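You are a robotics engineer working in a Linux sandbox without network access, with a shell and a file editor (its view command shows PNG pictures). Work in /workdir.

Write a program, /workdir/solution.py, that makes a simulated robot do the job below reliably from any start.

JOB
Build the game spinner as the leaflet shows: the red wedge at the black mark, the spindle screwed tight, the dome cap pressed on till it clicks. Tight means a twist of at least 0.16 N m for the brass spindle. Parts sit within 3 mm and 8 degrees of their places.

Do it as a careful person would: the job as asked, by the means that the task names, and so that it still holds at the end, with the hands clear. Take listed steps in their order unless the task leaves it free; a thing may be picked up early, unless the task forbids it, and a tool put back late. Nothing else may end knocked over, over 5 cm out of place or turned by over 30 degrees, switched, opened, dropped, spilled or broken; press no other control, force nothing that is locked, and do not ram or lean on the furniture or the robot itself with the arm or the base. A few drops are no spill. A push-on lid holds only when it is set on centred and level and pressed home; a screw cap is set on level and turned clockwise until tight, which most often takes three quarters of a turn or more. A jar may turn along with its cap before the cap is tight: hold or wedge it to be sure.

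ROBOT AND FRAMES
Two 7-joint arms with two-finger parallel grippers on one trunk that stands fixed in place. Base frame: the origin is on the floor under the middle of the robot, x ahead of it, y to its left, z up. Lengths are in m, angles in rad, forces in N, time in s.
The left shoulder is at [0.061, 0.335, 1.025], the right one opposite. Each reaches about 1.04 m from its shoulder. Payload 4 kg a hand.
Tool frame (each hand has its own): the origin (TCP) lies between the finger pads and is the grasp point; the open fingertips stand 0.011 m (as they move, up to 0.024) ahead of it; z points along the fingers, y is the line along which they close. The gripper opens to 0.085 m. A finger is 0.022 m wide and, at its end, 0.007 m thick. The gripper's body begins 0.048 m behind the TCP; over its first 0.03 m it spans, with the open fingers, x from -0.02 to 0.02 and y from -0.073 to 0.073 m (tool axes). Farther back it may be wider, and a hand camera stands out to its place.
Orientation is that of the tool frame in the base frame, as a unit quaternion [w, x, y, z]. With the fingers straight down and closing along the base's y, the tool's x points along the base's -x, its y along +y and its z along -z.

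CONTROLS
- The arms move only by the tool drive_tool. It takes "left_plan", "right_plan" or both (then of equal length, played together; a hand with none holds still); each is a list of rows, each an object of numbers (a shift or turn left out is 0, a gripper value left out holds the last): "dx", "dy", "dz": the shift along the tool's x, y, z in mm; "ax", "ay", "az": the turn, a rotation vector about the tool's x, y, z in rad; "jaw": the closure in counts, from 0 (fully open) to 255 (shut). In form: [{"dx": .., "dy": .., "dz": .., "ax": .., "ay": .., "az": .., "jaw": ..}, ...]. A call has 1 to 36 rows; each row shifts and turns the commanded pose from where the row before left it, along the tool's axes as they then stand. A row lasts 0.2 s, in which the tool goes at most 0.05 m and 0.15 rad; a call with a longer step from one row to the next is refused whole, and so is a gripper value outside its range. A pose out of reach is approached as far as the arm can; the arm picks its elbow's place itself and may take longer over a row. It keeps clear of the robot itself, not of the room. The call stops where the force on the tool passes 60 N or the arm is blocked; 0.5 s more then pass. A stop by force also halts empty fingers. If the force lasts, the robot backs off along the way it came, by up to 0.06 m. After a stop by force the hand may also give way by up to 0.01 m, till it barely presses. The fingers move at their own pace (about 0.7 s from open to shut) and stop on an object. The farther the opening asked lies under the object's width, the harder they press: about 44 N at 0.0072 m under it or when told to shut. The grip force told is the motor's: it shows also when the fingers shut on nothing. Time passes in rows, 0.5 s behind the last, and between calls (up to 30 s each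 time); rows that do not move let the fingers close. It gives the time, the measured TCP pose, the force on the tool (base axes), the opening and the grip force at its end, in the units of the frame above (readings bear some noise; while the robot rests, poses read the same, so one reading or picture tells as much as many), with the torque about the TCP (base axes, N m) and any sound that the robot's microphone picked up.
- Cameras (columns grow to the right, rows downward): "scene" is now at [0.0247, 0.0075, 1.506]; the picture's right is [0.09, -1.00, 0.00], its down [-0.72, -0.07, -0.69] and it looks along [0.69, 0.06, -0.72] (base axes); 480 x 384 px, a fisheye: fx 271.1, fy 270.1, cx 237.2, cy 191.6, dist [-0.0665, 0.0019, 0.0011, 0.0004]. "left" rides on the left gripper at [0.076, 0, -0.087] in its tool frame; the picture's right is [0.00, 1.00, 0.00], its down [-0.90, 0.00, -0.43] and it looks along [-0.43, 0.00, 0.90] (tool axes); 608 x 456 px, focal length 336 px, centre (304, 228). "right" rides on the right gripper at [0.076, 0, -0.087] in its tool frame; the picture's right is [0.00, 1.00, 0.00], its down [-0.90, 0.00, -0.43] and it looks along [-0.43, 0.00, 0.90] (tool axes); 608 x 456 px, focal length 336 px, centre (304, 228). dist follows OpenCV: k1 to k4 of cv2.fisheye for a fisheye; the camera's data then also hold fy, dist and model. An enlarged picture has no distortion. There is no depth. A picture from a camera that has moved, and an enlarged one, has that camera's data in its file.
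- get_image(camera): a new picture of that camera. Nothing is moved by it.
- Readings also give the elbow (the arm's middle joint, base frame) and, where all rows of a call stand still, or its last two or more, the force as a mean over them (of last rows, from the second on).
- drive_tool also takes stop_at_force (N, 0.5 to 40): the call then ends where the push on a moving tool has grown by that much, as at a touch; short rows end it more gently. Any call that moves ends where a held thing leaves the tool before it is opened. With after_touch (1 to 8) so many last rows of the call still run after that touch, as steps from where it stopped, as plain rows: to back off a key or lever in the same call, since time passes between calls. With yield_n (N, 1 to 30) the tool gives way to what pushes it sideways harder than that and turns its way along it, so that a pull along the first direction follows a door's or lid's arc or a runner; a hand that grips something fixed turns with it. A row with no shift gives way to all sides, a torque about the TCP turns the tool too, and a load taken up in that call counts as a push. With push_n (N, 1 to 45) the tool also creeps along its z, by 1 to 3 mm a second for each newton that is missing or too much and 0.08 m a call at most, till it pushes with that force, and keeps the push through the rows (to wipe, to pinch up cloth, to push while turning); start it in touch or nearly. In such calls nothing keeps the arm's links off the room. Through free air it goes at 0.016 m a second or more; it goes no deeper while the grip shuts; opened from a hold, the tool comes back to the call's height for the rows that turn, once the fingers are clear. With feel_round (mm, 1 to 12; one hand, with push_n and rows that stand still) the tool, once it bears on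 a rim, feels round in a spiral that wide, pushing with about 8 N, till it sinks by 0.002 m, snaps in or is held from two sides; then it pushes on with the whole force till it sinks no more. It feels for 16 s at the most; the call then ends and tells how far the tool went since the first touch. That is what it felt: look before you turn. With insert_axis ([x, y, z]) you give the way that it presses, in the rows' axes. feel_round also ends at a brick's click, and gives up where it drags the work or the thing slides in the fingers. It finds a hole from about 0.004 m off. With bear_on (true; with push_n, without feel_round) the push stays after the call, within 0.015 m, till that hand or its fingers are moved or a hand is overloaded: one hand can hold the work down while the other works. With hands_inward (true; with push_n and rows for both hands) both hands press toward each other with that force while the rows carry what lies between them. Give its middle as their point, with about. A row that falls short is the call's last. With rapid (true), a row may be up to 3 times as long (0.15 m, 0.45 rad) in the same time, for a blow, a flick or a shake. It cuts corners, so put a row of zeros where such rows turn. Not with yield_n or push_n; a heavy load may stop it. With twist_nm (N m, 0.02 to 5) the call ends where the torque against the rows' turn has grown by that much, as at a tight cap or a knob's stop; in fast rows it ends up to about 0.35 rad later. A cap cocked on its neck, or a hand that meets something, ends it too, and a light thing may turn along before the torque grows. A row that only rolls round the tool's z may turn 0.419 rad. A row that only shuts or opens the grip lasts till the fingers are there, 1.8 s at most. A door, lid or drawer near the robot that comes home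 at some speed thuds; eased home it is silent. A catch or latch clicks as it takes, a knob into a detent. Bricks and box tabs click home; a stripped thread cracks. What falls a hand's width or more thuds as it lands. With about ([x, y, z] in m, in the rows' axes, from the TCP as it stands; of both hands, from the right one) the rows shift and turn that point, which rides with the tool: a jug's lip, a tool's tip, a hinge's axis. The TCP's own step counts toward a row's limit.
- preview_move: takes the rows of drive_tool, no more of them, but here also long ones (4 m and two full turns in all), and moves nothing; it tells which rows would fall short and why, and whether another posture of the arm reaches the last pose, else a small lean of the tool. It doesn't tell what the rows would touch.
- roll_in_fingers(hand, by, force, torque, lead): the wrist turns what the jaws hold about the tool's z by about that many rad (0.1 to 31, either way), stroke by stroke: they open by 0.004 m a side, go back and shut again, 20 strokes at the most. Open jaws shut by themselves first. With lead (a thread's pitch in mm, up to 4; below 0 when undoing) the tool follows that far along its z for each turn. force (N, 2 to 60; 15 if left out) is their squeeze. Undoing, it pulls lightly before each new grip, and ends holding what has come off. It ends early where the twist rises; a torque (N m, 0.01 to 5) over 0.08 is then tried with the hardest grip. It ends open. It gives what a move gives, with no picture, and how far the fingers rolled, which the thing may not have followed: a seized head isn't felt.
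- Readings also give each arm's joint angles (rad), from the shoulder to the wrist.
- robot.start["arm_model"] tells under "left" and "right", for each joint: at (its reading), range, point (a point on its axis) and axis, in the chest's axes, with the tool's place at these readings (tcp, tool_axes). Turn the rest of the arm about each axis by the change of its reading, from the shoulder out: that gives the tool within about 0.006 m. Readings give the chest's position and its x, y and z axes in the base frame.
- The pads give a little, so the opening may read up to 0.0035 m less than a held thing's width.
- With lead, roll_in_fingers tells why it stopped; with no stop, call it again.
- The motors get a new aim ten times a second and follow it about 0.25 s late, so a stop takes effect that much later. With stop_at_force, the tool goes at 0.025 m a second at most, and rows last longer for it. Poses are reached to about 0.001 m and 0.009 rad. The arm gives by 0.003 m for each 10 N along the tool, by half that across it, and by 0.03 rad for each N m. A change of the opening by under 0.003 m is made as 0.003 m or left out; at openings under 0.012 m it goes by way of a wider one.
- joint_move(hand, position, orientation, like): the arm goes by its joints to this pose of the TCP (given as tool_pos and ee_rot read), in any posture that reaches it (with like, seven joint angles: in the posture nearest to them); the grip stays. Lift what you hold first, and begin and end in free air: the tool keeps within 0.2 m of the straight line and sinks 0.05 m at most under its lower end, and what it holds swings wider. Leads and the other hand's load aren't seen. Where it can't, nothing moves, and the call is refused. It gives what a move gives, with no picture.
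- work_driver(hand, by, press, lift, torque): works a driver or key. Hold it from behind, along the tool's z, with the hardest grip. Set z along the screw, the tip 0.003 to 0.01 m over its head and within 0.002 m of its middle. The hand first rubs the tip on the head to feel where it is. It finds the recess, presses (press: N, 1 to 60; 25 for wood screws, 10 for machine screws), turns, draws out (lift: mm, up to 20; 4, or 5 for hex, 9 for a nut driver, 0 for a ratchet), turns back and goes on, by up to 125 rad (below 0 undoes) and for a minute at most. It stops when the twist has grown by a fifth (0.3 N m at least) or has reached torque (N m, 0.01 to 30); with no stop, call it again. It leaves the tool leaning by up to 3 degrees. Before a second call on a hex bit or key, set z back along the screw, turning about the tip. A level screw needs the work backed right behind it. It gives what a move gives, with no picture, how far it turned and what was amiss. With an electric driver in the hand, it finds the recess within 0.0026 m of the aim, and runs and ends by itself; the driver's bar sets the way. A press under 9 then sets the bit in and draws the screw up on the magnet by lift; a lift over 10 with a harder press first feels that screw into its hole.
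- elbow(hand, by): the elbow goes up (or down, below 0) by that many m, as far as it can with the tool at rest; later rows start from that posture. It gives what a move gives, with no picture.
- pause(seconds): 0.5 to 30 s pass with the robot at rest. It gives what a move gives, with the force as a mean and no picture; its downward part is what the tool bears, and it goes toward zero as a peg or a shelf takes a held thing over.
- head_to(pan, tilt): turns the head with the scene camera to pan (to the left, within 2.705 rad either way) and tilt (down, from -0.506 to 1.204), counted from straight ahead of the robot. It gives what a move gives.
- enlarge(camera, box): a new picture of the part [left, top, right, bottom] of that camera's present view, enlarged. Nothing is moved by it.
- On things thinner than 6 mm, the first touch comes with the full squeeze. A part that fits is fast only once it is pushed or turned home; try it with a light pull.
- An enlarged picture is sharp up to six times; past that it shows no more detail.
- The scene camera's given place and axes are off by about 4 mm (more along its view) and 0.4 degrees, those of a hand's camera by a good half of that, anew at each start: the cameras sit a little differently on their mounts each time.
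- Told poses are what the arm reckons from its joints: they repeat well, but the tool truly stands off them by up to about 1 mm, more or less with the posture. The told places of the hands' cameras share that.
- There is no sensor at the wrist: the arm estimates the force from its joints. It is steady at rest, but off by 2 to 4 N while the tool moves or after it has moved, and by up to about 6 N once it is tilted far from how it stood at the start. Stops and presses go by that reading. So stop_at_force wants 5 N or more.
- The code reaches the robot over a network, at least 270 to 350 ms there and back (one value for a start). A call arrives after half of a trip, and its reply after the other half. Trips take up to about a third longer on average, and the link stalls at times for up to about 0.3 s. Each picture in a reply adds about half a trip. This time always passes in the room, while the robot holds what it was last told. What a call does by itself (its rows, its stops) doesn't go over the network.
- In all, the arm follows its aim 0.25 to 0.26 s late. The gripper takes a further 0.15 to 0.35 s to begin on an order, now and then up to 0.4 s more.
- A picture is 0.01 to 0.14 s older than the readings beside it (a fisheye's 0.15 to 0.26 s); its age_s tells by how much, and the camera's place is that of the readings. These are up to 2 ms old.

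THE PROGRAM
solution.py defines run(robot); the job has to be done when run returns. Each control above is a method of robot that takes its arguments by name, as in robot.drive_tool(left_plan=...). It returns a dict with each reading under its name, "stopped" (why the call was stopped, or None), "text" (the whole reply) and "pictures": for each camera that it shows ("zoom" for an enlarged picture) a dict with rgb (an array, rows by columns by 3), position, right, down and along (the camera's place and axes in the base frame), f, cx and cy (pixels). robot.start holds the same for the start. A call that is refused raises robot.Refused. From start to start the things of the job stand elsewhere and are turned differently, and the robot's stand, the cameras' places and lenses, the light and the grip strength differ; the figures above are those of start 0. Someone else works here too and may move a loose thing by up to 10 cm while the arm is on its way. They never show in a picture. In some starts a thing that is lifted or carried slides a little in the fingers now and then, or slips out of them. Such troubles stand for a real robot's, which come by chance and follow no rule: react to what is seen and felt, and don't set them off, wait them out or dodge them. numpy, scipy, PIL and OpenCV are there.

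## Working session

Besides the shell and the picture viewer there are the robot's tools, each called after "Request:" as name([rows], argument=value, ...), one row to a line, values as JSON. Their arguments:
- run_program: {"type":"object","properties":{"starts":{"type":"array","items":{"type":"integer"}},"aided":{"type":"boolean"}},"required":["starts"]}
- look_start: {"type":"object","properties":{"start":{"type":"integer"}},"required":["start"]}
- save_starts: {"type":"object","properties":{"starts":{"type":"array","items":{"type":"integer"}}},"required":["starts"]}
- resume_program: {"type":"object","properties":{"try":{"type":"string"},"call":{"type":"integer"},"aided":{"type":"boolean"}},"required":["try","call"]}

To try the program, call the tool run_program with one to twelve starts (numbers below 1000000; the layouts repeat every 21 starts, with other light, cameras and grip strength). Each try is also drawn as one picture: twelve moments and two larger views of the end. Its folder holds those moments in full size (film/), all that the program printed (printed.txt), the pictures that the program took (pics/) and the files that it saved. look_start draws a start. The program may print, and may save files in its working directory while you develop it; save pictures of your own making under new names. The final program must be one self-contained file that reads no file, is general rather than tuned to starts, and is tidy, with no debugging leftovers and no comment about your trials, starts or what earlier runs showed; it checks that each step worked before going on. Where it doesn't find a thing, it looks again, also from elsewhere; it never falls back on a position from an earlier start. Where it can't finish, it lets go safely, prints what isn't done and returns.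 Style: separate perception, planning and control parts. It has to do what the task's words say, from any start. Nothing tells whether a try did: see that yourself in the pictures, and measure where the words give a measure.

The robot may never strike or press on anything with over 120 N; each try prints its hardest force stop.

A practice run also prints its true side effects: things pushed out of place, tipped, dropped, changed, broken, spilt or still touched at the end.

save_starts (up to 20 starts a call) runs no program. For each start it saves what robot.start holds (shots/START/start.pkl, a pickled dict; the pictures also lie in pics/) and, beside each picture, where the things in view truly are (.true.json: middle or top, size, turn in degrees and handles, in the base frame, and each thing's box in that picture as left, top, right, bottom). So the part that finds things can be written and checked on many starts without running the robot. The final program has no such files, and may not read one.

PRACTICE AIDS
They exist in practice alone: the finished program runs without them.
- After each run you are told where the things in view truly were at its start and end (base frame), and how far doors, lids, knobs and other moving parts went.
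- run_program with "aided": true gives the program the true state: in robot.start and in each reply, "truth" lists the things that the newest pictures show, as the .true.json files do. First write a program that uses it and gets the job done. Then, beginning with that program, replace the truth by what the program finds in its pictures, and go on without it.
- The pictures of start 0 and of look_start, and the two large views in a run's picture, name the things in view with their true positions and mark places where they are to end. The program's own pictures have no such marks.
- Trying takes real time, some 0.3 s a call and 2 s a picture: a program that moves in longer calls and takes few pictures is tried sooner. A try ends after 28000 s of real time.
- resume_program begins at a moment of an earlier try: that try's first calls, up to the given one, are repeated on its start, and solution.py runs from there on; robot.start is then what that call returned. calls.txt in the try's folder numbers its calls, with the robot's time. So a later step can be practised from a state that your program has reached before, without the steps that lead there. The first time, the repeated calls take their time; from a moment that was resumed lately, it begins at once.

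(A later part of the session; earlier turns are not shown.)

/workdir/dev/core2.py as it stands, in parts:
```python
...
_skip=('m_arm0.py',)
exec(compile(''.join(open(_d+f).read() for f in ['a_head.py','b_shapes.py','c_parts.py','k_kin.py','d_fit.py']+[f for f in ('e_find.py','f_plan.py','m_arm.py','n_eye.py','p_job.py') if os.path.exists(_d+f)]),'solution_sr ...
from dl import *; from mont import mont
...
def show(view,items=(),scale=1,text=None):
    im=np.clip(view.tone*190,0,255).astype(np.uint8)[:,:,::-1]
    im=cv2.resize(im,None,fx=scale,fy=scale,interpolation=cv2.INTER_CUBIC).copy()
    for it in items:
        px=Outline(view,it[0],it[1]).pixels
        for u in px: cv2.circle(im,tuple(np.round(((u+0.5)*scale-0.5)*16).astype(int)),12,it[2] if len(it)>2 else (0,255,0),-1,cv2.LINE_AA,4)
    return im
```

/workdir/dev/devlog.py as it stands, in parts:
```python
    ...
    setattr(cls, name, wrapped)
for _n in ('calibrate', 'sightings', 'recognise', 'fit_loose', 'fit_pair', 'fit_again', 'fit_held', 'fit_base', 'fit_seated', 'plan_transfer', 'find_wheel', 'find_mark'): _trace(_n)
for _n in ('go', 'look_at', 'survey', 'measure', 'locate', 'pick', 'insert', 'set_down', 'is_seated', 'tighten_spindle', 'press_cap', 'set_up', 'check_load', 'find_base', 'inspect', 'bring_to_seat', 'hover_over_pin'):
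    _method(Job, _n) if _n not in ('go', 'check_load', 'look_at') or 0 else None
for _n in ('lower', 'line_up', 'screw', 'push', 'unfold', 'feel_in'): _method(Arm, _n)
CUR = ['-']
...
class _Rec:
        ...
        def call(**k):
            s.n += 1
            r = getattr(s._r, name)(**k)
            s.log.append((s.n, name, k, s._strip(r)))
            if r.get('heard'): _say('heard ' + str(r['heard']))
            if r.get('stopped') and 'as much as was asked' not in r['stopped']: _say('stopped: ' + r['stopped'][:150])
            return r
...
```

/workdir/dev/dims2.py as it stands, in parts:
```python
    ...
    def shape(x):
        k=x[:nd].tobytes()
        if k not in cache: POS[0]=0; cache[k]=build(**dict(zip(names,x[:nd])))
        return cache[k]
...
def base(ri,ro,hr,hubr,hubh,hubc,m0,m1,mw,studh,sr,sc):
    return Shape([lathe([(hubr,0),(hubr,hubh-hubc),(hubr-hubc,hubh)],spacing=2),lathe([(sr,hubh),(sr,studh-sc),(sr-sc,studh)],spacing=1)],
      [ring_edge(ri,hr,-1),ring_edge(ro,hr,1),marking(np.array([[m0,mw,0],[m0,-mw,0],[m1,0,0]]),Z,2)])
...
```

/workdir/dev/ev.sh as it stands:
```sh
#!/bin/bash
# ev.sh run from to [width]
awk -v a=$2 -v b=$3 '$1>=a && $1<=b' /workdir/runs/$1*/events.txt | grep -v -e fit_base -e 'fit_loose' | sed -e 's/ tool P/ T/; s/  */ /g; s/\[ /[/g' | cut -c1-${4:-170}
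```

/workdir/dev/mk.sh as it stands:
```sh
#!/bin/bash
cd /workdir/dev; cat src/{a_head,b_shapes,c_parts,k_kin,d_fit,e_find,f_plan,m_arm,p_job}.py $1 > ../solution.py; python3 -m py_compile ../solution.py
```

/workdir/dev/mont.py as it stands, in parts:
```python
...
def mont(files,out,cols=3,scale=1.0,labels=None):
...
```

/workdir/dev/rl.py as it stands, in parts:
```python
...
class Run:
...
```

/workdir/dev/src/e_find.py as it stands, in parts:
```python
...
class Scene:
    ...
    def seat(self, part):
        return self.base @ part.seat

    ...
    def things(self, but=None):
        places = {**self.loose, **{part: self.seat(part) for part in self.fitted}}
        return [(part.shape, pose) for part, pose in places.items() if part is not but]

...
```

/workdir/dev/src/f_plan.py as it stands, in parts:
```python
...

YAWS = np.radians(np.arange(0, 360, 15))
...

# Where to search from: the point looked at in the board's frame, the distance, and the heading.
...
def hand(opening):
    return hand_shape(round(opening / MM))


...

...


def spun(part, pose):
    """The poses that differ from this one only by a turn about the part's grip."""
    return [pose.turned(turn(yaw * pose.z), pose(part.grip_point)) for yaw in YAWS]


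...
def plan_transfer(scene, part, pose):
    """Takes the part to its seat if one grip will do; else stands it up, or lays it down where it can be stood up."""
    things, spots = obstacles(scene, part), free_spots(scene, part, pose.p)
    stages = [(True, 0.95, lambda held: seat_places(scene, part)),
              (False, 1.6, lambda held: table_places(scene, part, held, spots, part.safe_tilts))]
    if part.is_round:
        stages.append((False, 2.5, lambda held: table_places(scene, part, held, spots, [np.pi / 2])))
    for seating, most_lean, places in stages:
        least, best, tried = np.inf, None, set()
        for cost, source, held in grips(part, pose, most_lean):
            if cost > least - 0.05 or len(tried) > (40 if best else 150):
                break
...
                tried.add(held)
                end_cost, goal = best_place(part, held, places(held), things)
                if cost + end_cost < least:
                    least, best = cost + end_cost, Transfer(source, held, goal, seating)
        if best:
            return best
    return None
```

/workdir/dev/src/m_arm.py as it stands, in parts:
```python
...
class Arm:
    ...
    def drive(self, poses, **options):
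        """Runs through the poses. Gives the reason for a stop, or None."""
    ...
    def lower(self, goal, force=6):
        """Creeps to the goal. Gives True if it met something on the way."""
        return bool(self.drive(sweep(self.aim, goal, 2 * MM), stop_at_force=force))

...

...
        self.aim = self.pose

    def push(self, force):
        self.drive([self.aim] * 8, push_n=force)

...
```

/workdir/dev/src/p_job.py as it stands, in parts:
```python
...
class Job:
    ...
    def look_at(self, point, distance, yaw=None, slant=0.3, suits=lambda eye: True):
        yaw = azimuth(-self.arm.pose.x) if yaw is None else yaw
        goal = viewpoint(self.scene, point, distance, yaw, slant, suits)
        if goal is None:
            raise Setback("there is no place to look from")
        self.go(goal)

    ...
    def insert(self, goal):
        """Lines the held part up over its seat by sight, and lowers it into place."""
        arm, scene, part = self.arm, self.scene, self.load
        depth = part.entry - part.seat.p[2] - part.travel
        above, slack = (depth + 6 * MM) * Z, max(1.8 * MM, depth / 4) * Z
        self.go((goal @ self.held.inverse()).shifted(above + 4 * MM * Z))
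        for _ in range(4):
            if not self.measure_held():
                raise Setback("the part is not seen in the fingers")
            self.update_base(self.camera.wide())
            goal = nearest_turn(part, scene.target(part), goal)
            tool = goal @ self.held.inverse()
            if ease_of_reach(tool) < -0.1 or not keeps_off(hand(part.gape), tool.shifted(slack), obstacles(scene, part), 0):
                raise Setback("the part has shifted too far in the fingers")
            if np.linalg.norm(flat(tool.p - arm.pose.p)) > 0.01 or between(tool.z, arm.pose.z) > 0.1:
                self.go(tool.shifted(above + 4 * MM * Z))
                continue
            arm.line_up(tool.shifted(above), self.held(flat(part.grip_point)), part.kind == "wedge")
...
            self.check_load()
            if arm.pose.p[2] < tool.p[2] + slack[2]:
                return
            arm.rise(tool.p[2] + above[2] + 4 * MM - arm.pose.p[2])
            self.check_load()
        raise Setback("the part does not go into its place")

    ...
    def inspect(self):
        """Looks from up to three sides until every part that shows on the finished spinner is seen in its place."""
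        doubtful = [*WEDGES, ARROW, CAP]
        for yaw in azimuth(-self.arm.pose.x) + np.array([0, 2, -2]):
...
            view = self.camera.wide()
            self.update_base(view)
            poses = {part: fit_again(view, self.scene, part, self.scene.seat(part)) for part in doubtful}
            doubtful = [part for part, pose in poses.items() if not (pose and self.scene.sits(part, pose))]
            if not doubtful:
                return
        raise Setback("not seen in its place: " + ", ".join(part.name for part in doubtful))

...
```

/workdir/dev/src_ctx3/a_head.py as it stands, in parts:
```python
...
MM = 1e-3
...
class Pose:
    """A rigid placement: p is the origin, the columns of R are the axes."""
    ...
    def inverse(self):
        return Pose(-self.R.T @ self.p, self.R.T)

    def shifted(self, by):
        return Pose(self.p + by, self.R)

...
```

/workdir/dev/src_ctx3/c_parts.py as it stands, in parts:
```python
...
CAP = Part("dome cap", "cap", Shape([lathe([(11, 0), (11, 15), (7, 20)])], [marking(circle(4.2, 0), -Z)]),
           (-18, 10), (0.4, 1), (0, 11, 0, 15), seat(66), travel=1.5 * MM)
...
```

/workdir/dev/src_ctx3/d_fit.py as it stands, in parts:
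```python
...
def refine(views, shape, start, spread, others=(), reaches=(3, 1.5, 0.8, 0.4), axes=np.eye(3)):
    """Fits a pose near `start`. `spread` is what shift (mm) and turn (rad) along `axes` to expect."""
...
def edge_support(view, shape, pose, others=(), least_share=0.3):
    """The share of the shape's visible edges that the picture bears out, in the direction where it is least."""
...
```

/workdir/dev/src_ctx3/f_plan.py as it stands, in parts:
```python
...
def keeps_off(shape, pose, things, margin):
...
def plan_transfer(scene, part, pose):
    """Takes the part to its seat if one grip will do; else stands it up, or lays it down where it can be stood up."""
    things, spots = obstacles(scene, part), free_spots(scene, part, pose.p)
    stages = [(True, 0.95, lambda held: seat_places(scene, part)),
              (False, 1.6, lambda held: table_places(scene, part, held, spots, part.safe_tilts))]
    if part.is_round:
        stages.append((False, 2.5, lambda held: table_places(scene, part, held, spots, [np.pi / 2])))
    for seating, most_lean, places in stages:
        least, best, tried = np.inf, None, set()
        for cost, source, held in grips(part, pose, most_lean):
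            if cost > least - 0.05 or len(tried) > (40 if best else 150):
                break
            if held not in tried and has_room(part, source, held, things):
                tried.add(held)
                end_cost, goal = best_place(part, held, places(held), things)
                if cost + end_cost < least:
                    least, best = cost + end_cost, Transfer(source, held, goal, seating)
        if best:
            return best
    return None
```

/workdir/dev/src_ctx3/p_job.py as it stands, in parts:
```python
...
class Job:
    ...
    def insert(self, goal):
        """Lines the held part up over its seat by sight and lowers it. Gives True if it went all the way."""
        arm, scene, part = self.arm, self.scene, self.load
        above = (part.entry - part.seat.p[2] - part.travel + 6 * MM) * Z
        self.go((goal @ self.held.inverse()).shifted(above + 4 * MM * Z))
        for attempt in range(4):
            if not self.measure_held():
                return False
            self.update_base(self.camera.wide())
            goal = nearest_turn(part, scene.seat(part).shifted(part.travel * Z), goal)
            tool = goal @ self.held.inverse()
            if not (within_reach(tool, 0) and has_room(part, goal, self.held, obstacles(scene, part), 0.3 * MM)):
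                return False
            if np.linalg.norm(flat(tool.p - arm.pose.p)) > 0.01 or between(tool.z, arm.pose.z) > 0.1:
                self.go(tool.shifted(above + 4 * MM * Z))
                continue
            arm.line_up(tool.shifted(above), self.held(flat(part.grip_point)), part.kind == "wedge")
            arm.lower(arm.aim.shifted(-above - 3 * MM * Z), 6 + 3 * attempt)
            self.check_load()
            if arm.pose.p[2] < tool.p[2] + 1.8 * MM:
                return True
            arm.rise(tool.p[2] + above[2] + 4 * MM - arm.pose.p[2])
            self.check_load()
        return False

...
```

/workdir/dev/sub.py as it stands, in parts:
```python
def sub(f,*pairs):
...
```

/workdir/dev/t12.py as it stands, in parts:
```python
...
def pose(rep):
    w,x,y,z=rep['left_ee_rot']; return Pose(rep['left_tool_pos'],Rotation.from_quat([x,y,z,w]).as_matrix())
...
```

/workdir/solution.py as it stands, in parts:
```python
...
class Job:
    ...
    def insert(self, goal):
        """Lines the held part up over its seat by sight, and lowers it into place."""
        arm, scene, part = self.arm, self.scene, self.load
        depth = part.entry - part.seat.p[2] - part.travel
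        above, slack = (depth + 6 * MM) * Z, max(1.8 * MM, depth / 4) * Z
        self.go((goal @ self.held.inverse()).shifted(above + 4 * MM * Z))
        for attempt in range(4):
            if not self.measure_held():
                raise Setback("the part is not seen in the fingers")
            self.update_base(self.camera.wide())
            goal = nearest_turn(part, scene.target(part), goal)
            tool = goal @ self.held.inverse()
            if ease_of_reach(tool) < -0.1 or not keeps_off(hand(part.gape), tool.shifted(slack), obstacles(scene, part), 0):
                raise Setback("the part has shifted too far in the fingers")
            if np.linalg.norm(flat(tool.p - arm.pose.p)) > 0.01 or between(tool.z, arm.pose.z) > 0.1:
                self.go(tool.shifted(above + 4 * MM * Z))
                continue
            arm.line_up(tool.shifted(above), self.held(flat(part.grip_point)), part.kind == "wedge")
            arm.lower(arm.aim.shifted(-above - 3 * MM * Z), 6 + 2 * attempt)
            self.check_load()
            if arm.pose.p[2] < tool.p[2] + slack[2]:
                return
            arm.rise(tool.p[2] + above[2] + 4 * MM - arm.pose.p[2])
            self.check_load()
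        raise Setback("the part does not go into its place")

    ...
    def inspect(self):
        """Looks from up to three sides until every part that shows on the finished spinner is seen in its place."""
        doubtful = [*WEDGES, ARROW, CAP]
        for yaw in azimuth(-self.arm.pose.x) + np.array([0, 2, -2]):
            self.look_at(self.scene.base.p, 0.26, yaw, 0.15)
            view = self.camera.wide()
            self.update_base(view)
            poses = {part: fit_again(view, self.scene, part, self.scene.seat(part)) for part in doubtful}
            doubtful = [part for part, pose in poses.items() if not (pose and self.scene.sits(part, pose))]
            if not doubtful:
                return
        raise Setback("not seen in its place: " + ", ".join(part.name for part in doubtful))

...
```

```bash
cd /workdir/dev; python3 - <<'E'
from sub import sub
sub('m_arm.py',("    def push(self, force):",'''    def feel_in(self):
        """Bears down lightly and feels round until what is held sinks into its place."""
        self.drive([self.aim] * 3, push_n=7, feel_round=2.5, insert_axis=[float(value) for value in -Z @ self.aim.R])
        self.aim = self.pose

    def push(self, force):'''))
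sub('f_plan.py',("def has_room(","def spun",'''def has_room(part, pose, held, things):
    """Whether the hand, shut on the part and open around it, stays off these things."""
    return all(keeps_off(hand(opening), pose @ held.inverse(), things, FINGER_ROOM) for opening in (part.width, part.gape))


'''),
("            if held not in tried and has_room(part, source, held, things):","            if (held not in tried and keeps_off(part.shape, held, [(hand(part.gape), Pose())], FINGER_ROOM)\n                    and has_room(part, source, held, things)):"),
("YAWS = np.radians(np.arange(0, 360, 15))\n","YAWS = np.radians(np.arange(0, 360, 15))\nFINGER_ROOM = 1.3 * MM\n"))
sub('p_job.py',("            arm.lower(arm.aim.shifted(-above - 3 * MM * Z), 6 + 2 * attempt)\n","            arm.lower(arm.aim.shifted(-above - 3 * MM * Z))\n            if arm.pose.p[2] > tool.p[2] + slack[2]:\n                arm.feel_in()\n"),
("        for attempt in range(4):\n            if not self.measure_held","        for _ in range(4):\n            if not self.measure_held"),
("self.look_at(self.scene.base.p, 0.26, yaw, 0.15)","self.look_at(self.scene.seat(CAP)(CAP.shape.high * Z), 0.2, yaw, 0.15)"))
sub('/workdir/dev/devlog.py',("'push', 'unfold'","'push', 'unfold', 'feel_in'"))
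E
cat > t13.py <<'E'
from rl import *
ims=[]
for name in ('016_start58','016_start56','016_start61','016_start62'):
    r=Run(name); o=[]
    for c in r.calls:
        if c[1]=='fit_held':
            a,res=r.call(c[0],'fit_held'); v,part,h=a
            if res is None: o.append('%d None'%c[0]); continue
            d=(res(part.grip_point)-h(part.grip_point))*1e3
            s0=refine([v],part.shape,v.tool@h,(1.5,.3,.4,.008,.05,0 if part.is_round else .05),axes=v.tool.R)
            e=edge_support(v,part.shape,v.tool@res)
            if e<0.75 or abs(d[2])>1:
                o.append('%d %s %s e%.2f (plain %.2f)'%(c[0],part.name[:4],d.round(1),e,edge_support(v,part.shape,s0)))
                if abs(d[2])>1 or e<0.55: ims.append(show(v,[(part.shape,v.tool@res)]))
    print(name,*o,sep='\n  ')
mont(ims[:9],'m.png',3,0.75)
E
python3 t13.py
```

```text
016_start58
  132 yell [-0.2 -0.1 -2.5] e0.93 (plain 0.51)
  151 teal [-0.2 -0.1  0.2] e0.70 (plain 0.70)
  213 blue [ 0.7 -0.1 -2.5] e0.88 (plain 0.56)
016_start56
  96 spin [-3.6  0.1 -1.1] e0.90 (plain 0.25)
  219 oran [-0.5  0.1  0.1] e0.71 (plain 0.71)
016_start61
  187 teal [ 0.6 -0.1  0.2] e0.73 (plain 0.73)
  207 red  [ 1.2  0.2 -1.9] e0.73 (plain 0.61)
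  233 oran [ 0.3 -0.  -0.1] e0.69 (plain 0.69)
016_start62
  216 red  [-0.8 -0.1  0.1] e0.72 (plain 0.72)
  221 red  [-0.1  0.   0. ] e0.73 (plain 0.73)
  228 red  [ 0. -0. -0.] e0.74 (plain 0.74)
```

View /workdir/dev/m.png

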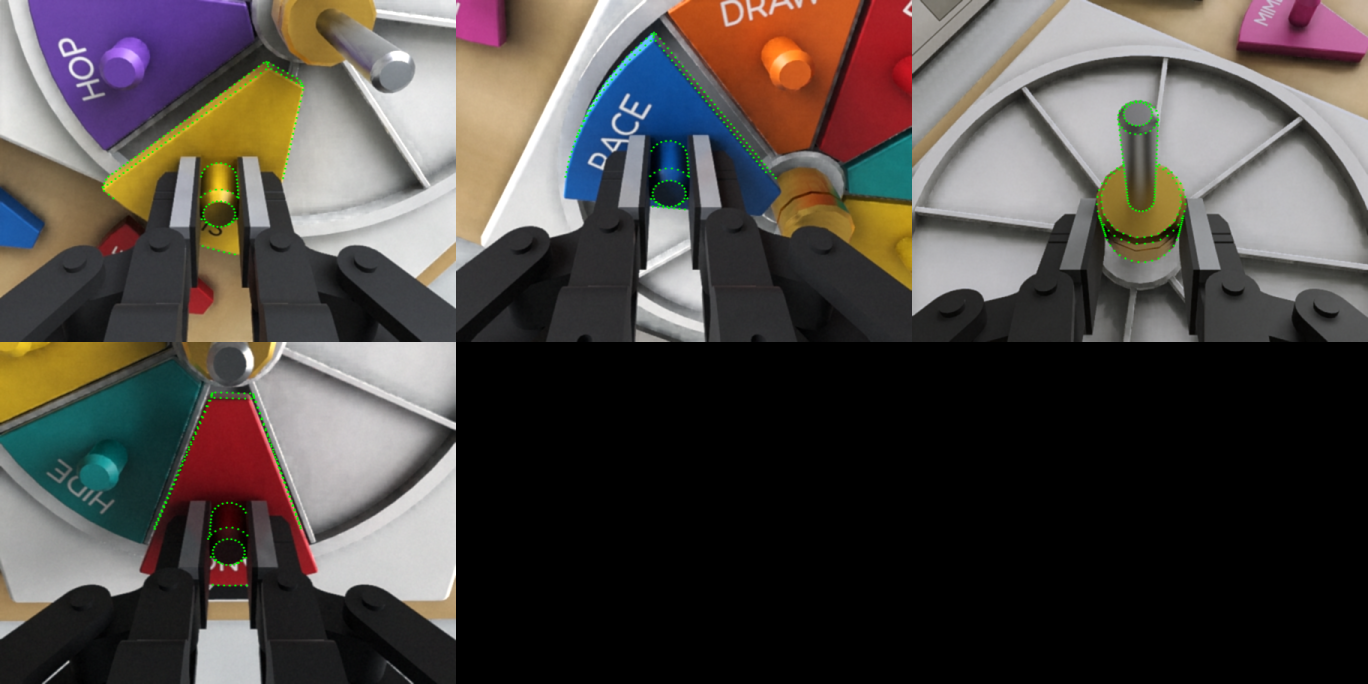

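```bash
cd /workdir/dev; ./mk.sh devlog.py; ls ../runs/016_start56 | head
```

```text
calls.txt
events.txt
film
film.png
log.pkl
pics
printed.txt
solution.py
```

Request:
run_program(starts=[79,43,44,45,46,47,50,59])

```text
start 79: the program ran to its end; ended at 1096 s after 401 calls; force stops 0; side effects: none; picture: runs/018_start79/film.png
truly, at the start (base frame, m): spinner base middle [0.595, 0.37, 0.783], turned -90.0 degrees; red game wedge middle [0.587, 0.542, 0.774], turned -90.0 degrees; teal game wedge middle [0.692, 0.198, 0.774], turned -90.0 degrees; yellow game wedge middle [0.587, 0.102, 0.774], turned -90.0 degrees; purple game wedge middle [0.692, 0.638, 0.774], turned -90.0 degrees; green game wedge middle [0.692, 0.102, 0.774], turned -90.0 degrees; pink game wedge middle [0.587, 0.198, 0.774], turned -90.0 degrees; blue game wedge middle [0.692, 0.542, 0.774], turned -90.0 degrees; orange game wedge middle [0.587, 0.638, 0.774], turned -90.0 degrees; nylon bush middle [0.388, 0.373, 0.755], turned 101.0 degrees; spinner arrow middle [0.48, 0.592, 0.767], turned -90.0 degrees; top collar middle [0.43, 0.355, 0.76], turned 87.0 degrees; brass spindle middle [0.434, 0.291, 0.765], turned -150.0 degrees; dome cap middle [0.295, 0.249, 0.76], turned 177.0 degrees; spinner board middle [0.59, 0.37, 0.755], turned -90.0 degrees
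truly, at the end (base frame, m): spinner base middle [0.593, 0.369, 0.783], turned -90.0 degrees; red game wedge middle [0.544, 0.37, 0.796], turned 90.0 degrees; teal game wedge middle [0.562, 0.411, 0.796], turned 45.0 degrees; yellow game wedge middle [0.603, 0.428, 0.796], turned 0.0 degrees; purple game wedge middle [0.644, 0.411, 0.796], turned -45.0 degrees; green game wedge middle [0.661, 0.37, 0.796], turned -90.0 degrees; pink game wedge middle [0.644, 0.328, 0.796], turned -135.0 degrees; blue game wedge middle [0.603, 0.311, 0.796], turned -180.0 degrees; orange game wedge middle [0.561, 0.329, 0.796], turned 135.0 degrees; nylon bush middle [0.603, 0.369, 0.82], turned 117.0 degrees; spinner arrow middle [0.603, 0.369, 0.831], turned -90.0 degrees; top collar middle [0.603, 0.37, 0.842], turned 36.0 degrees; brass spindle middle [0.603, 0.369, 0.825], turned -73.0 degrees; dome cap middle [0.603, 0.369, 0.86], turned 57.0 degrees; spinner board middle [0.59, 0.37, 0.755], turned -90.0 degrees; spinner leaflet middle [0.865, 0.467, 0.883], turned -90.0 degrees
134 yellow wedge pick: the fingers did not close on the part
cpu 224 s

start 43: the program ran to its end; ended at 1147 s after 398 calls; force stops 0; side effects: none; picture: runs/018_start43/film.png
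truly, at the start (base frame, m): spinner base middle [0.595, 0.37, 0.783], turned -90.0 degrees; red game wedge middle [0.587, 0.542, 0.774], turned -90.0 degrees; teal game wedge middle [0.692, 0.198, 0.774], turned -90.0 degrees; yellow game wedge middle [0.587, 0.102, 0.774], turned -90.0 degrees; purple game wedge middle [0.692, 0.638, 0.774], turned -90.0 degrees; green game wedge middle [0.692, 0.102, 0.774], turned -90.0 degrees; pink game wedge middle [0.587, 0.198, 0.774], turned -90.0 degrees; blue game wedge middle [0.692, 0.542, 0.774], turned -90.0 degrees; orange game wedge middle [0.587, 0.638, 0.774], turned -90.0 degrees; nylon bush middle [0.408, 0.431, 0.755], turned 105.0 degrees; spinner arrow middle [0.48, 0.592, 0.767], turned -90.0 degrees; top collar middle [0.291, 0.363, 0.754], turned 122.0 degrees; brass spindle middle [0.322, 0.399, 0.763], turned -158.0 degrees; dome cap middle [0.33, 0.266, 0.76], turned -139.0 degrees; spinner board middle [0.59, 0.37, 0.755], turned -90.0 degrees
truly, at the end (base frame, m): spinner base middle [0.595, 0.37, 0.783], turned -90.0 degrees; red game wedge middle [0.547, 0.37, 0.796], turned 90.0 degrees; teal game wedge middle [0.564, 0.411, 0.796], turned 45.0 degrees; yellow game wedge middle [0.605, 0.428, 0.796], turned 0.0 degrees; purple game wedge middle [0.646, 0.41, 0.796], turned -45.0 degrees; green game wedge middle [0.662, 0.37, 0.796], turned -90.0 degrees; pink game wedge middle [0.646, 0.329, 0.796], turned -135.0 degrees; blue game wedge middle [0.605, 0.312, 0.796], turned -180.0 degrees; orange game wedge middle [0.563, 0.329, 0.796], turned 135.0 degrees; nylon bush middle [0.605, 0.37, 0.82], turned 105.0 degrees; spinner arrow middle [0.605, 0.37, 0.831], turned -90.0 degrees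; top collar middle [0.605, 0.369, 0.842], turned -13.0 degrees; brass spindle middle [0.605, 0.37, 0.825], turned -98.0 degrees; dome cap middle [0.605, 0.37, 0.86], turned 116.0 degrees; spinner board middle [0.59, 0.37, 0.755], turned -90.0 degrees; spinner leaflet middle [0.857, 0.406, 0.883], turned -89.0 degrees
cpu 239 s

start 44: the program ran to its end; ended at 1141 s after 381 calls; force stops 0; side effects: none; picture: runs/018_start44/film.png
truly, at the start (base frame, m): spinner base middle [0.66, 0.359, 0.783], turned -90.0 degrees; red game wedge middle [0.615, 0.538, 0.774], turned -97.0 degrees; teal game wedge middle [0.757, 0.187, 0.774], turned -90.0 degrees; yellow game wedge middle [0.652, 0.091, 0.774], turned -90.0 degrees; purple game wedge middle [0.757, 0.627, 0.774], turned -90.0 degrees; green game wedge middle [0.757, 0.091, 0.774], turned -90.0 degrees; pink game wedge middle [0.652, 0.187, 0.774], turned -90.0 degrees; blue game wedge middle [0.757, 0.531, 0.774], turned -90.0 degrees; orange game wedge middle [0.652, 0.627, 0.774], turned -90.0 degrees; nylon bush middle [0.434, 0.307, 0.755], turned -159.0 degrees; spinner arrow middle [0.545, 0.581, 0.767], turned -90.0 degrees; top collar middle [0.546, 0.114, 0.765], turned -90.0 degrees; brass spindle middle [0.444, 0.259, 0.763], turned -1.0 degrees; dome cap middle [0.439, 0.204, 0.76], turned -38.0 degrees; spinner board middle [0.655, 0.359, 0.755], turned -90.0 degrees
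truly, at the end (base frame, m): spinner base middle [0.659, 0.358, 0.783], turned -90.0 degrees; red game wedge middle [0.611, 0.359, 0.796], turned 89.0 degrees; teal game wedge middle [0.628, 0.399, 0.796], turned 45.0 degrees; yellow game wedge middle [0.669, 0.415, 0.796], turned 0.0 degrees; purple game wedge middle [0.711, 0.399, 0.796], turned -45.0 degrees; green game wedge middle [0.727, 0.357, 0.796], turned -90.0 degrees; pink game wedge middle [0.71, 0.316, 0.796], turned -135.0 degrees; blue game wedge middle [0.668, 0.299, 0.796], turned 180.0 degrees; orange game wedge middle [0.627, 0.317, 0.796], turned 135.0 degrees; nylon bush middle [0.669, 0.357, 0.82], turned -144.0 degrees; spinner arrow middle [0.669, 0.358, 0.831], turned -90.0 degrees; top collar middle [0.669, 0.357, 0.842], turned -60.0 degrees; brass spindle middle [0.669, 0.358, 0.825], turned 87.0 degrees; dome cap middle [0.669, 0.358, 0.86], turned -8.0 degrees; spinner board middle [0.655, 0.359, 0.755], turned -90.0 degrees; spinner leaflet middle [0.923, 0.382, 0.883], turned -90.0 degrees
cpu 210 s

start 45: the program ran to its end; ended at 1018 s after 353 calls; force stops 0; side effects: none; picture: runs/018_start45/film.png
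truly, at the start (base frame, m): spinner base middle [0.645, 0.37, 0.783], turned -90.0 degrees; red game wedge middle [0.637, 0.542, 0.774], turned -90.0 degrees; teal game wedge middle [0.742, 0.198, 0.774], turned -90.0 degrees; yellow game wedge middle [0.637, 0.102, 0.774], turned -90.0 degrees; purple game wedge middle [0.728, 0.635, 0.774], turned -171.0 degrees; green game wedge middle [0.742, 0.102, 0.774], turned -90.0 degrees; pink game wedge middle [0.637, 0.198, 0.774], turned -90.0 degrees; blue game wedge middle [0.742, 0.542, 0.774], turned -90.0 degrees; orange game wedge middle [0.637, 0.638, 0.774], turned -90.0 degrees; nylon bush middle [0.428, 0.309, 0.755], turned 38.0 degrees; spinner arrow middle [0.53, 0.592, 0.767], turned -90.0 degrees; top collar middle [0.402, 0.254, 0.754], turned 85.0 degrees; brass spindle middle [0.445, 0.191, 0.763], turned 79.0 degrees; dome cap middle [0.372, 0.199, 0.76], turned 103.0 degrees; spinner board middle [0.64, 0.37, 0.755], turned -90.0 degrees
truly, at the end (base frame, m): spinner base middle [0.645, 0.37, 0.783], turned -90.0 degrees; red game wedge middle [0.598, 0.37, 0.796], turned 90.0 degrees; teal game wedge middle [0.615, 0.411, 0.796], turned 45.0 degrees; yellow game wedge middle [0.655, 0.428, 0.796], turned 0.0 degrees; purple game wedge middle [0.696, 0.411, 0.796], turned -45.0 degrees; green game wedge middle [0.714, 0.37, 0.796], turned -91.0 degrees; pink game wedge middle [0.696, 0.329, 0.796], turned -135.0 degrees; blue game wedge middle [0.655, 0.312, 0.796], turned 180.0 degrees; orange game wedge middle [0.614, 0.329, 0.796], turned 135.0 degrees; nylon bush middle [0.655, 0.37, 0.82], turned 53.0 degrees; spinner arrow middle [0.655, 0.37, 0.831], turned -90.0 degrees; top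 collar middle [0.655, 0.37, 0.842], turned 115.0 degrees; brass spindle middle [0.655, 0.37, 0.825], turned 84.0 degrees; dome cap middle [0.655, 0.37, 0.86], turned 57.0 degrees; spinner board middle [0.64, 0.37, 0.755], turned -90.0 degrees; spinner leaflet middle [0.928, 0.401, 0.883], turned -89.0 degrees
cpu 209 s

start 46: the program ran to its end; ended at 1054 s after 379 calls; force stops 0; side effects: none; picture: runs/018_start46/film.png
truly, at the start (base frame, m): spinner base middle [0.614, 0.363, 0.783], turned -91.0 degrees; red game wedge middle [0.581, 0.544, 0.774], turned -87.0 degrees; teal game wedge middle [0.708, 0.189, 0.774], turned -91.0 degrees; yellow game wedge middle [0.602, 0.095, 0.774], turned -91.0 degrees; purple game wedge middle [0.715, 0.629, 0.774], turned -91.0 degrees; green game wedge middle [0.707, 0.093, 0.774], turned -91.0 degrees; pink game wedge middle [0.603, 0.191, 0.774], turned -91.0 degrees; blue game wedge middle [0.714, 0.533, 0.774], turned -91.0 degrees; orange game wedge middle [0.61, 0.631, 0.774], turned -91.0 degrees; nylon bush middle [0.385, 0.336, 0.755], turned 10.0 degrees; spinner arrow middle [0.503, 0.586, 0.767], turned -91.0 degrees; top collar middle [0.325, 0.228, 0.754], turned 177.0 degrees; brass spindle middle [0.421, 0.258, 0.763], turned 164.0 degrees; dome cap middle [0.278, 0.206, 0.76], turned 131.0 degrees; spinner board middle [0.609, 0.363, 0.755], turned -91.0 degrees
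truly, at the end (base frame, m): spinner base middle [0.613, 0.363, 0.783], turned -91.0 degrees; red game wedge middle [0.565, 0.364, 0.796], turned 89.0 degrees; teal game wedge middle [0.583, 0.404, 0.796], turned 44.0 degrees; yellow game wedge middle [0.623, 0.421, 0.796], turned -1.0 degrees; purple game wedge middle [0.664, 0.403, 0.796], turned -46.0 degrees; green game wedge middle [0.682, 0.362, 0.796], turned -91.0 degrees; pink game wedge middle [0.663, 0.322, 0.796], turned -136.0 degrees; blue game wedge middle [0.623, 0.305, 0.796], turned 179.0 degrees; orange game wedge middle [0.582, 0.322, 0.796], turned 134.0 degrees; nylon bush middle [0.623, 0.363, 0.82], turned 39.0 degrees; spinner arrow middle [0.623, 0.363, 0.831], turned -91.0 degrees; top collar middle [0.623, 0.363, 0.842], turned 72.0 degrees; brass spindle middle [0.623, 0.363, 0.825], turned 99.0 degrees; dome cap middle [0.623, 0.363, 0.86], turned 25.0 degrees; spinner board middle [0.609, 0.363, 0.755], turned -91.0 degrees; spinner leaflet middle [0.884, 0.37, 0.883], turned -90.0 degrees
305 arrow pick: the part is no longer where it was
cpu 205 s

start 47: the program ran to its end; ended at 1042 s after 358 calls; force stops 0; side effects: none; picture: runs/018_start47/film.png
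truly, at the start (base frame, m): spinner base middle [0.645, 0.37, 0.783], turned -90.0 degrees; red game wedge middle [0.637, 0.542, 0.774], turned -90.0 degrees; teal game wedge middle [0.742, 0.198, 0.774], turned -90.0 degrees; yellow game wedge middle [0.637, 0.102, 0.774], turned -90.0 degrees; purple game wedge middle [0.742, 0.638, 0.774], turned -90.0 degrees; green game wedge middle [0.742, 0.102, 0.774], turned -90.0 degrees; pink game wedge middle [0.637, 0.198, 0.774], turned -90.0 degrees; blue game wedge middle [0.742, 0.542, 0.774], turned -90.0 degrees; orange game wedge middle [0.637, 0.638, 0.774], turned -90.0 degrees; nylon bush middle [0.452, 0.37, 0.755], turned 149.0 degrees; spinner arrow middle [0.53, 0.592, 0.767], turned -90.0 degrees; top collar middle [0.421, 0.306, 0.754], turned -170.0 degrees; brass spindle middle [0.437, 0.144, 0.763], turned 87.0 degrees; dome cap middle [0.53, 0.079, 0.771], turned -90.0 degrees; spinner board middle [0.64, 0.37, 0.755], turned -90.0 degrees
truly, at the end (base frame, m): spinner base middle [0.645, 0.369, 0.783], turned -90.0 degrees; red game wedge middle [0.597, 0.37, 0.796], turned 90.0 degrees; teal game wedge middle [0.615, 0.41, 0.796], turned 45.0 degrees; yellow game wedge middle [0.655, 0.428, 0.796], turned 0.0 degrees; purple game wedge middle [0.696, 0.41, 0.796], turned -45.0 degrees; green game wedge middle [0.713, 0.369, 0.796], turned -90.0 degrees; pink game wedge middle [0.696, 0.328, 0.796], turned -135.0 degrees; blue game wedge middle [0.655, 0.311, 0.796], turned 180.0 degrees; orange game wedge middle [0.614, 0.328, 0.796], turned 135.0 degrees; nylon bush middle [0.655, 0.369, 0.82], turned 149.0 degrees; spinner arrow middle [0.655, 0.369, 0.832], turned -90.0 degrees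; top collar middle [0.655, 0.369, 0.843], turned -155.0 degrees; brass spindle middle [0.655, 0.369, 0.825], turned -139.0 degrees; dome cap middle [0.655, 0.369, 0.86], turned -47.0 degrees; spinner board middle [0.64, 0.37, 0.755], turned -90.0 degrees; spinner leaflet middle [0.924, 0.427, 0.883], turned -92.0 degrees
72 spindle insert: the part is not in the fingers
cpu 217 s

start 50: the program ran to its end; ended at 1136 s after 387 calls; force stops 0; side effects: none; picture: runs/018_start50/film.png
truly, at the start (base frame, m): spinner base middle [0.67, 0.359, 0.783], turned -91.0 degrees; red game wedge middle [0.665, 0.531, 0.774], turned -91.0 degrees; teal game wedge middle [0.764, 0.185, 0.774], turned -91.0 degrees; yellow game wedge middle [0.657, 0.091, 0.774], turned -91.0 degrees; purple game wedge middle [0.771, 0.625, 0.774], turned -91.0 degrees; green game wedge middle [0.762, 0.089, 0.774], turned -91.0 degrees; pink game wedge middle [0.659, 0.187, 0.774], turned -91.0 degrees; blue game wedge middle [0.77, 0.529, 0.774], turned -91.0 degrees; orange game wedge middle [0.667, 0.627, 0.774], turned -91.0 degrees; nylon bush middle [0.508, 0.313, 0.762], turned 144.0 degrees; spinner arrow middle [0.559, 0.583, 0.767], turned -91.0 degrees; top collar middle [0.457, 0.138, 0.754], turned 100.0 degrees; brass spindle middle [0.483, 0.183, 0.763], turned -53.0 degrees; dome cap middle [0.355, 0.159, 0.76], turned -28.0 degrees; spinner board middle [0.665, 0.359, 0.755], turned -91.0 degrees
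truly, at the end (base frame, m): spinner base middle [0.668, 0.359, 0.783], turned -90.0 degrees; red game wedge middle [0.62, 0.359, 0.796], turned 89.0 degrees; teal game wedge middle [0.638, 0.4, 0.796], turned 44.0 degrees; yellow game wedge middle [0.678, 0.416, 0.796], turned -1.0 degrees; purple game wedge middle [0.719, 0.398, 0.796], turned -46.0 degrees; green game wedge middle [0.737, 0.358, 0.796], turned -91.0 degrees; pink game wedge middle [0.719, 0.317, 0.796], turned -136.0 degrees; blue game wedge middle [0.677, 0.3, 0.796], turned 180.0 degrees; orange game wedge middle [0.637, 0.318, 0.796], turned 134.0 degrees; nylon bush middle [0.679, 0.359, 0.82], turned -102.0 degrees; spinner arrow middle [0.678, 0.359, 0.831], turned -91.0 degrees; top collar middle [0.678, 0.359, 0.842], turned 129.0 degrees; brass spindle middle [0.678, 0.359, 0.825], turned 84.0 degrees; dome cap middle [0.678, 0.359, 0.86], turned 15.0 degrees; spinner board middle [0.665, 0.359, 0.755], turned -91.0 degrees; spinner leaflet middle [0.934, 0.37, 0.883], turned -90.0 degrees
cpu 226 s

start 59: the program ran to its end; ended at 1030 s after 372 calls; force stops 0; side effects: none; picture: runs/018_start59/film.png
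truly, at the start (base frame, m): spinner base middle [0.695, 0.37, 0.783], turned -90.0 degrees; red game wedge middle [0.685, 0.538, 0.774], turned -169.0 degrees; teal game wedge middle [0.792, 0.198, 0.774], turned -90.0 degrees; yellow game wedge middle [0.687, 0.102, 0.774], turned -90.0 degrees; purple game wedge middle [0.792, 0.638, 0.774], turned -90.0 degrees; green game wedge middle [0.792, 0.102, 0.774], turned -90.0 degrees; pink game wedge middle [0.687, 0.198, 0.774], turned -90.0 degrees; blue game wedge middle [0.794, 0.545, 0.774], turned 100.0 degrees; orange game wedge middle [0.687, 0.638, 0.774], turned -90.0 degrees; nylon bush middle [0.534, 0.316, 0.762], turned -117.0 degrees; spinner arrow middle [0.58, 0.592, 0.767], turned -90.0 degrees; top collar middle [0.493, 0.149, 0.754], turned 144.0 degrees; brass spindle middle [0.453, 0.168, 0.763], turned -111.0 degrees; dome cap middle [0.58, 0.079, 0.771], turned -90.0 degrees; spinner board middle [0.69, 0.37, 0.755], turned -90.0 degrees
truly, at the end (base frame, m): spinner base middle [0.695, 0.37, 0.783], turned -90.0 degrees; red game wedge middle [0.647, 0.37, 0.796], turned 90.0 degrees; teal game wedge middle [0.663, 0.41, 0.796], turned 45.0 degrees; yellow game wedge middle [0.705, 0.427, 0.796], turned 0.0 degrees; purple game wedge middle [0.746, 0.411, 0.796], turned -45.0 degrees; green game wedge middle [0.763, 0.37, 0.796], turned -90.0 degrees; pink game wedge middle [0.745, 0.329, 0.796], turned -135.0 degrees; blue game wedge middle [0.705, 0.312, 0.796], turned 180.0 degrees; orange game wedge middle [0.664, 0.328, 0.796], turned 135.0 degrees; nylon bush middle [0.706, 0.37, 0.82], turned 41.0 degrees; spinner arrow middle [0.706, 0.37, 0.831], turned -80.0 degrees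; top collar middle [0.705, 0.37, 0.842], turned 165.0 degrees; brass spindle middle [0.705, 0.37, 0.825], turned -82.0 degrees; dome cap middle [0.705, 0.37, 0.86], turned -57.0 degrees; spinner board middle [0.69, 0.37, 0.755], turned -90.0 degrees; spinner leaflet middle [0.978, 0.395, 0.883], turned -90.0 degrees
73 spindle insert: the part is not in the fingers
371 dome cap inspect: not seen in its place: arrow
Stopped: not seen in its place: arrow. Not done: check the spinner.
cpu 214 s
```

```bash
cd /workdir/dev; ./ev.sh 018_start59 305 372 175 | grep -v -e recognise -e sightings -e plan_tr -e 'measure ' | tail -42; echo; ./ev.sh 018_start79 128 145 175 | grep -v -e recognise -e sightings -e plan_tr
```

```text
 319 ==== collar
 322 locate ['collar'] -> P([493.2 148.6 750.1] z[0. 0. 1.] y0.1) T([493.1 135.6 879.8] z[0. -0.03 -1. ] y89.6) open 38.0
 324 fit_again ['collar'] -> P([493.1 148.5 750.1] z[-0. -0. 1.] y30.1) (0.0s)
 326 lower [] -> False T([493.5 148.6 775.9] z[-0. -0. -1.] y-149.7) open 33.1
 328 pick ['collar'] -> None T([493.1 147.9 790.4] z[0. 0. -1.] y-149.7) open 20.5
 331 fit_held ['collar'] -> P([-0.3 0.1 25.6] z[-0. -0. -1.] y-179.8) (0.0s)
 333 line_up [] -> None T([704.3 369.4 890.6] z[0. 0. -1.] y-119.8) open 20.5
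 334 lower [] -> False T([704.4 369.1 864. ] z[0.01 0. -1. ] y-119.7) open 20.5
 334 insert [] -> None T([704.4 369.1 864. ] z[0.01 0. -1. ] y-119.7) open 20.5
 338 fit_seated ['collar'] -> (0.971, P([704.6 369.5 838.2] z[-0. -0. 1.] y-0.0)) (0.0s)
 338 is_seated ['collar'] -> True T([703.9 369.2 883. ] z[0. 0. -1.] y-119.7) open 33.4
 338 bring_to_seat ['collar'] -> None T([703.9 369.2 883. ] z[0. 0. -1.] y-119.7) open 33.4
 338 ==== dome cap
 341 locate ['dome cap'] -> P([579.7 78.9 761.1] z[0. 0. 1.] y-0.1) T([585.2 90.6 895.9] z[0.01 0.02 -1. ] y-119.9) open 33.4
 343 fit_again ['dome cap'] -> P([579.9 78.6 761.1] z[0. -0. 1.] y29.9) (0.0s)
 345 lower [] -> False T([579. 79.4 786.7] z[-0. 0. -1.] y-150.1) open 33.4
 347 pick ['dome cap'] -> None T([579.9 79. 802.2] z[0. 0. -1.] y-150.1) open 22.0
 350 fit_held ['dome cap'] -> P([-0.1 0.1 25.5] z[-0. -0. -1.] y180.0) (0.0s)
 352 line_up [] -> None T([705.1 368.8 890.4] z[-0. 0. -1.] y-120.3) open 21.7
 353 lower [] -> False T([705. 369.3 876.4] z[-0. 0. -1.] y-120.3) open 21.7
 353 insert [] -> None T([705. 369.3 876.4] z[-0. 0. -1.] y-120.3) open 21.7
 357 fit_seated ['dome cap'] -> (0.957, P([704.6 369.4 851.2] z[0. 0. 1.] y-0.0)) (0.0s)
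 357 is_seated ['dome cap'] -> True T([705.3 368.8 909.3] z[-0. 0. -1.] y-120.3) open 33.8
 357 bring_to_seat ['dome cap'] -> None T([705.3 368.8 909.3] z[-0. 0. -1.] y-120.3) open 33.8
 360 hover_over_pin [] -> P([704.6 369.7 895.6] z[0. 0. -1.] y-120.0) T([704.6 369.6 915.2] z[-0. 0. -1.] y-120.3) open 0.0
 362 lower [] -> False T([705.4 369.9 895.2] z[0. 0. -1.] y-119.7) open 0.0
 363 heard snap
 363 push [] -> None T([705. 369.7 893.6] z[0. 0. -1.] y-119.7) open 0.0
 364 press_cap [] -> None T([705. 369.7 899. ] z[0. -0. -1.] y-119.7) open 0.0
 367 fit_again ['purple wedge'] -> P([704.6 369.8 783. ] z[-0. 0. 1.] y44.5) (0.0s)
 367 fit_again ['yellow wedge'] -> P([703.9 369.4 783. ] z[-0. -0. 1.] y89.8) (0.0s)
 367 fit_again ['teal wedge'] -> P([703.2 369.5 782.9] z[0. 0. 1.] y134.9) (0.0s)
 367 fit_again ['red wedge'] -> P([704.2 369.3 783. ] z[0. 0. 1.] y179.7) (0.0s)
 367 fit_again ['orange wedge'] -> P([704.2 369.3 782.9] z[0. 0. 1.] y-135.1) (0.0s)
 367 fit_again ['blue wedge'] -> P([704.6 369.2 783. ] z[0. 0. 1.] y-90.1) (0.0s)
 367 fit_again ['pink wedge'] -> P([704.4 369. 783. ] z[-0. 0. 1.] y-45.3) (0.0s)
 367 fit_again ['green wedge'] -> P([704.6 369.8 783. ] z[-0. 0. 1.] y-0.3) (0.0s)
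 367 fit_again ['arrow'] -> None (0.0s)
 367 fit_again ['dome cap'] -> P([704.4 369.5 850. ] z[-0. 0. 1.] y-0.1) (0.0s)
 369 fit_again ['arrow'] -> None (0.0s)
 371 fit_again ['arrow'] -> None (0.0s)
 371 !! inspect: not seen in its place: arrow

 128 fit_pair ['yellow wedge'] -> (0.659, P([529.4 101.9 761.1] z[0. 0. 1.] y0.1)) (1.0s)
 128 measure ['yellow wedge'] -> P([529.4 101.9 761.1] z[0. 0. 1.] y0.1) T([594.2 112.4 900.1] z[0.01 0.02 -1. ] y-119.8) open 26.5
 128 locate ['yellow wedge'] -> P([529.4 101.9 761.1] z[0. 0. 1.] y0.1) T([594.2 112.4 900.1] z[0.01 0.02 -1. ] y-119.8) open 26.5
 130 fit_again ['yellow wedge'] -> P([529.2 101.9 761.2] z[-0. 0. 1.] y-0.0) (0.0s)
 132 lower [] -> False T([593.3 101.7 795.5] z[-0. 0. -1.] y-149.8) open 26.5
 134 !! pick: the fingers did not close on the part
 134 ==== yellow wedge
 139 fit_pair ['yellow wedge'] -> (0.662, P([550.6 120.4 761.2] z[0. 0. 1.] y2.7)) (1.0s)
 139 measure ['yellow wedge'] -> P([550.6 120.4 761.2] z[0. 0. 1.] y2.7) T([634.6 139.1 897.7] z[-0.11 -0.06 -0.99] y-150.4) open 25.9
 139 locate ['yellow wedge'] -> P([550.6 120.4 761.2] z[0. 0. 1.] y2.7) T([634.6 139.1 897.7] z[-0.11 -0.06 -0.99] y-150.4) open 25.9
 141 fit_again ['yellow wedge'] -> P([550.2 120.5 761.1] z[-0. 0. 1.] y2.6) (0.0s)
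 143 lower [] -> False T([614. 124. 794.9] z[-0. -0. -1.] y-147.5) open 25.9
 145 pick ['yellow wedge'] -> None T([614.4 123.2 810.3] z[-0. -0. -1.] y-147.5) open 14.0
```

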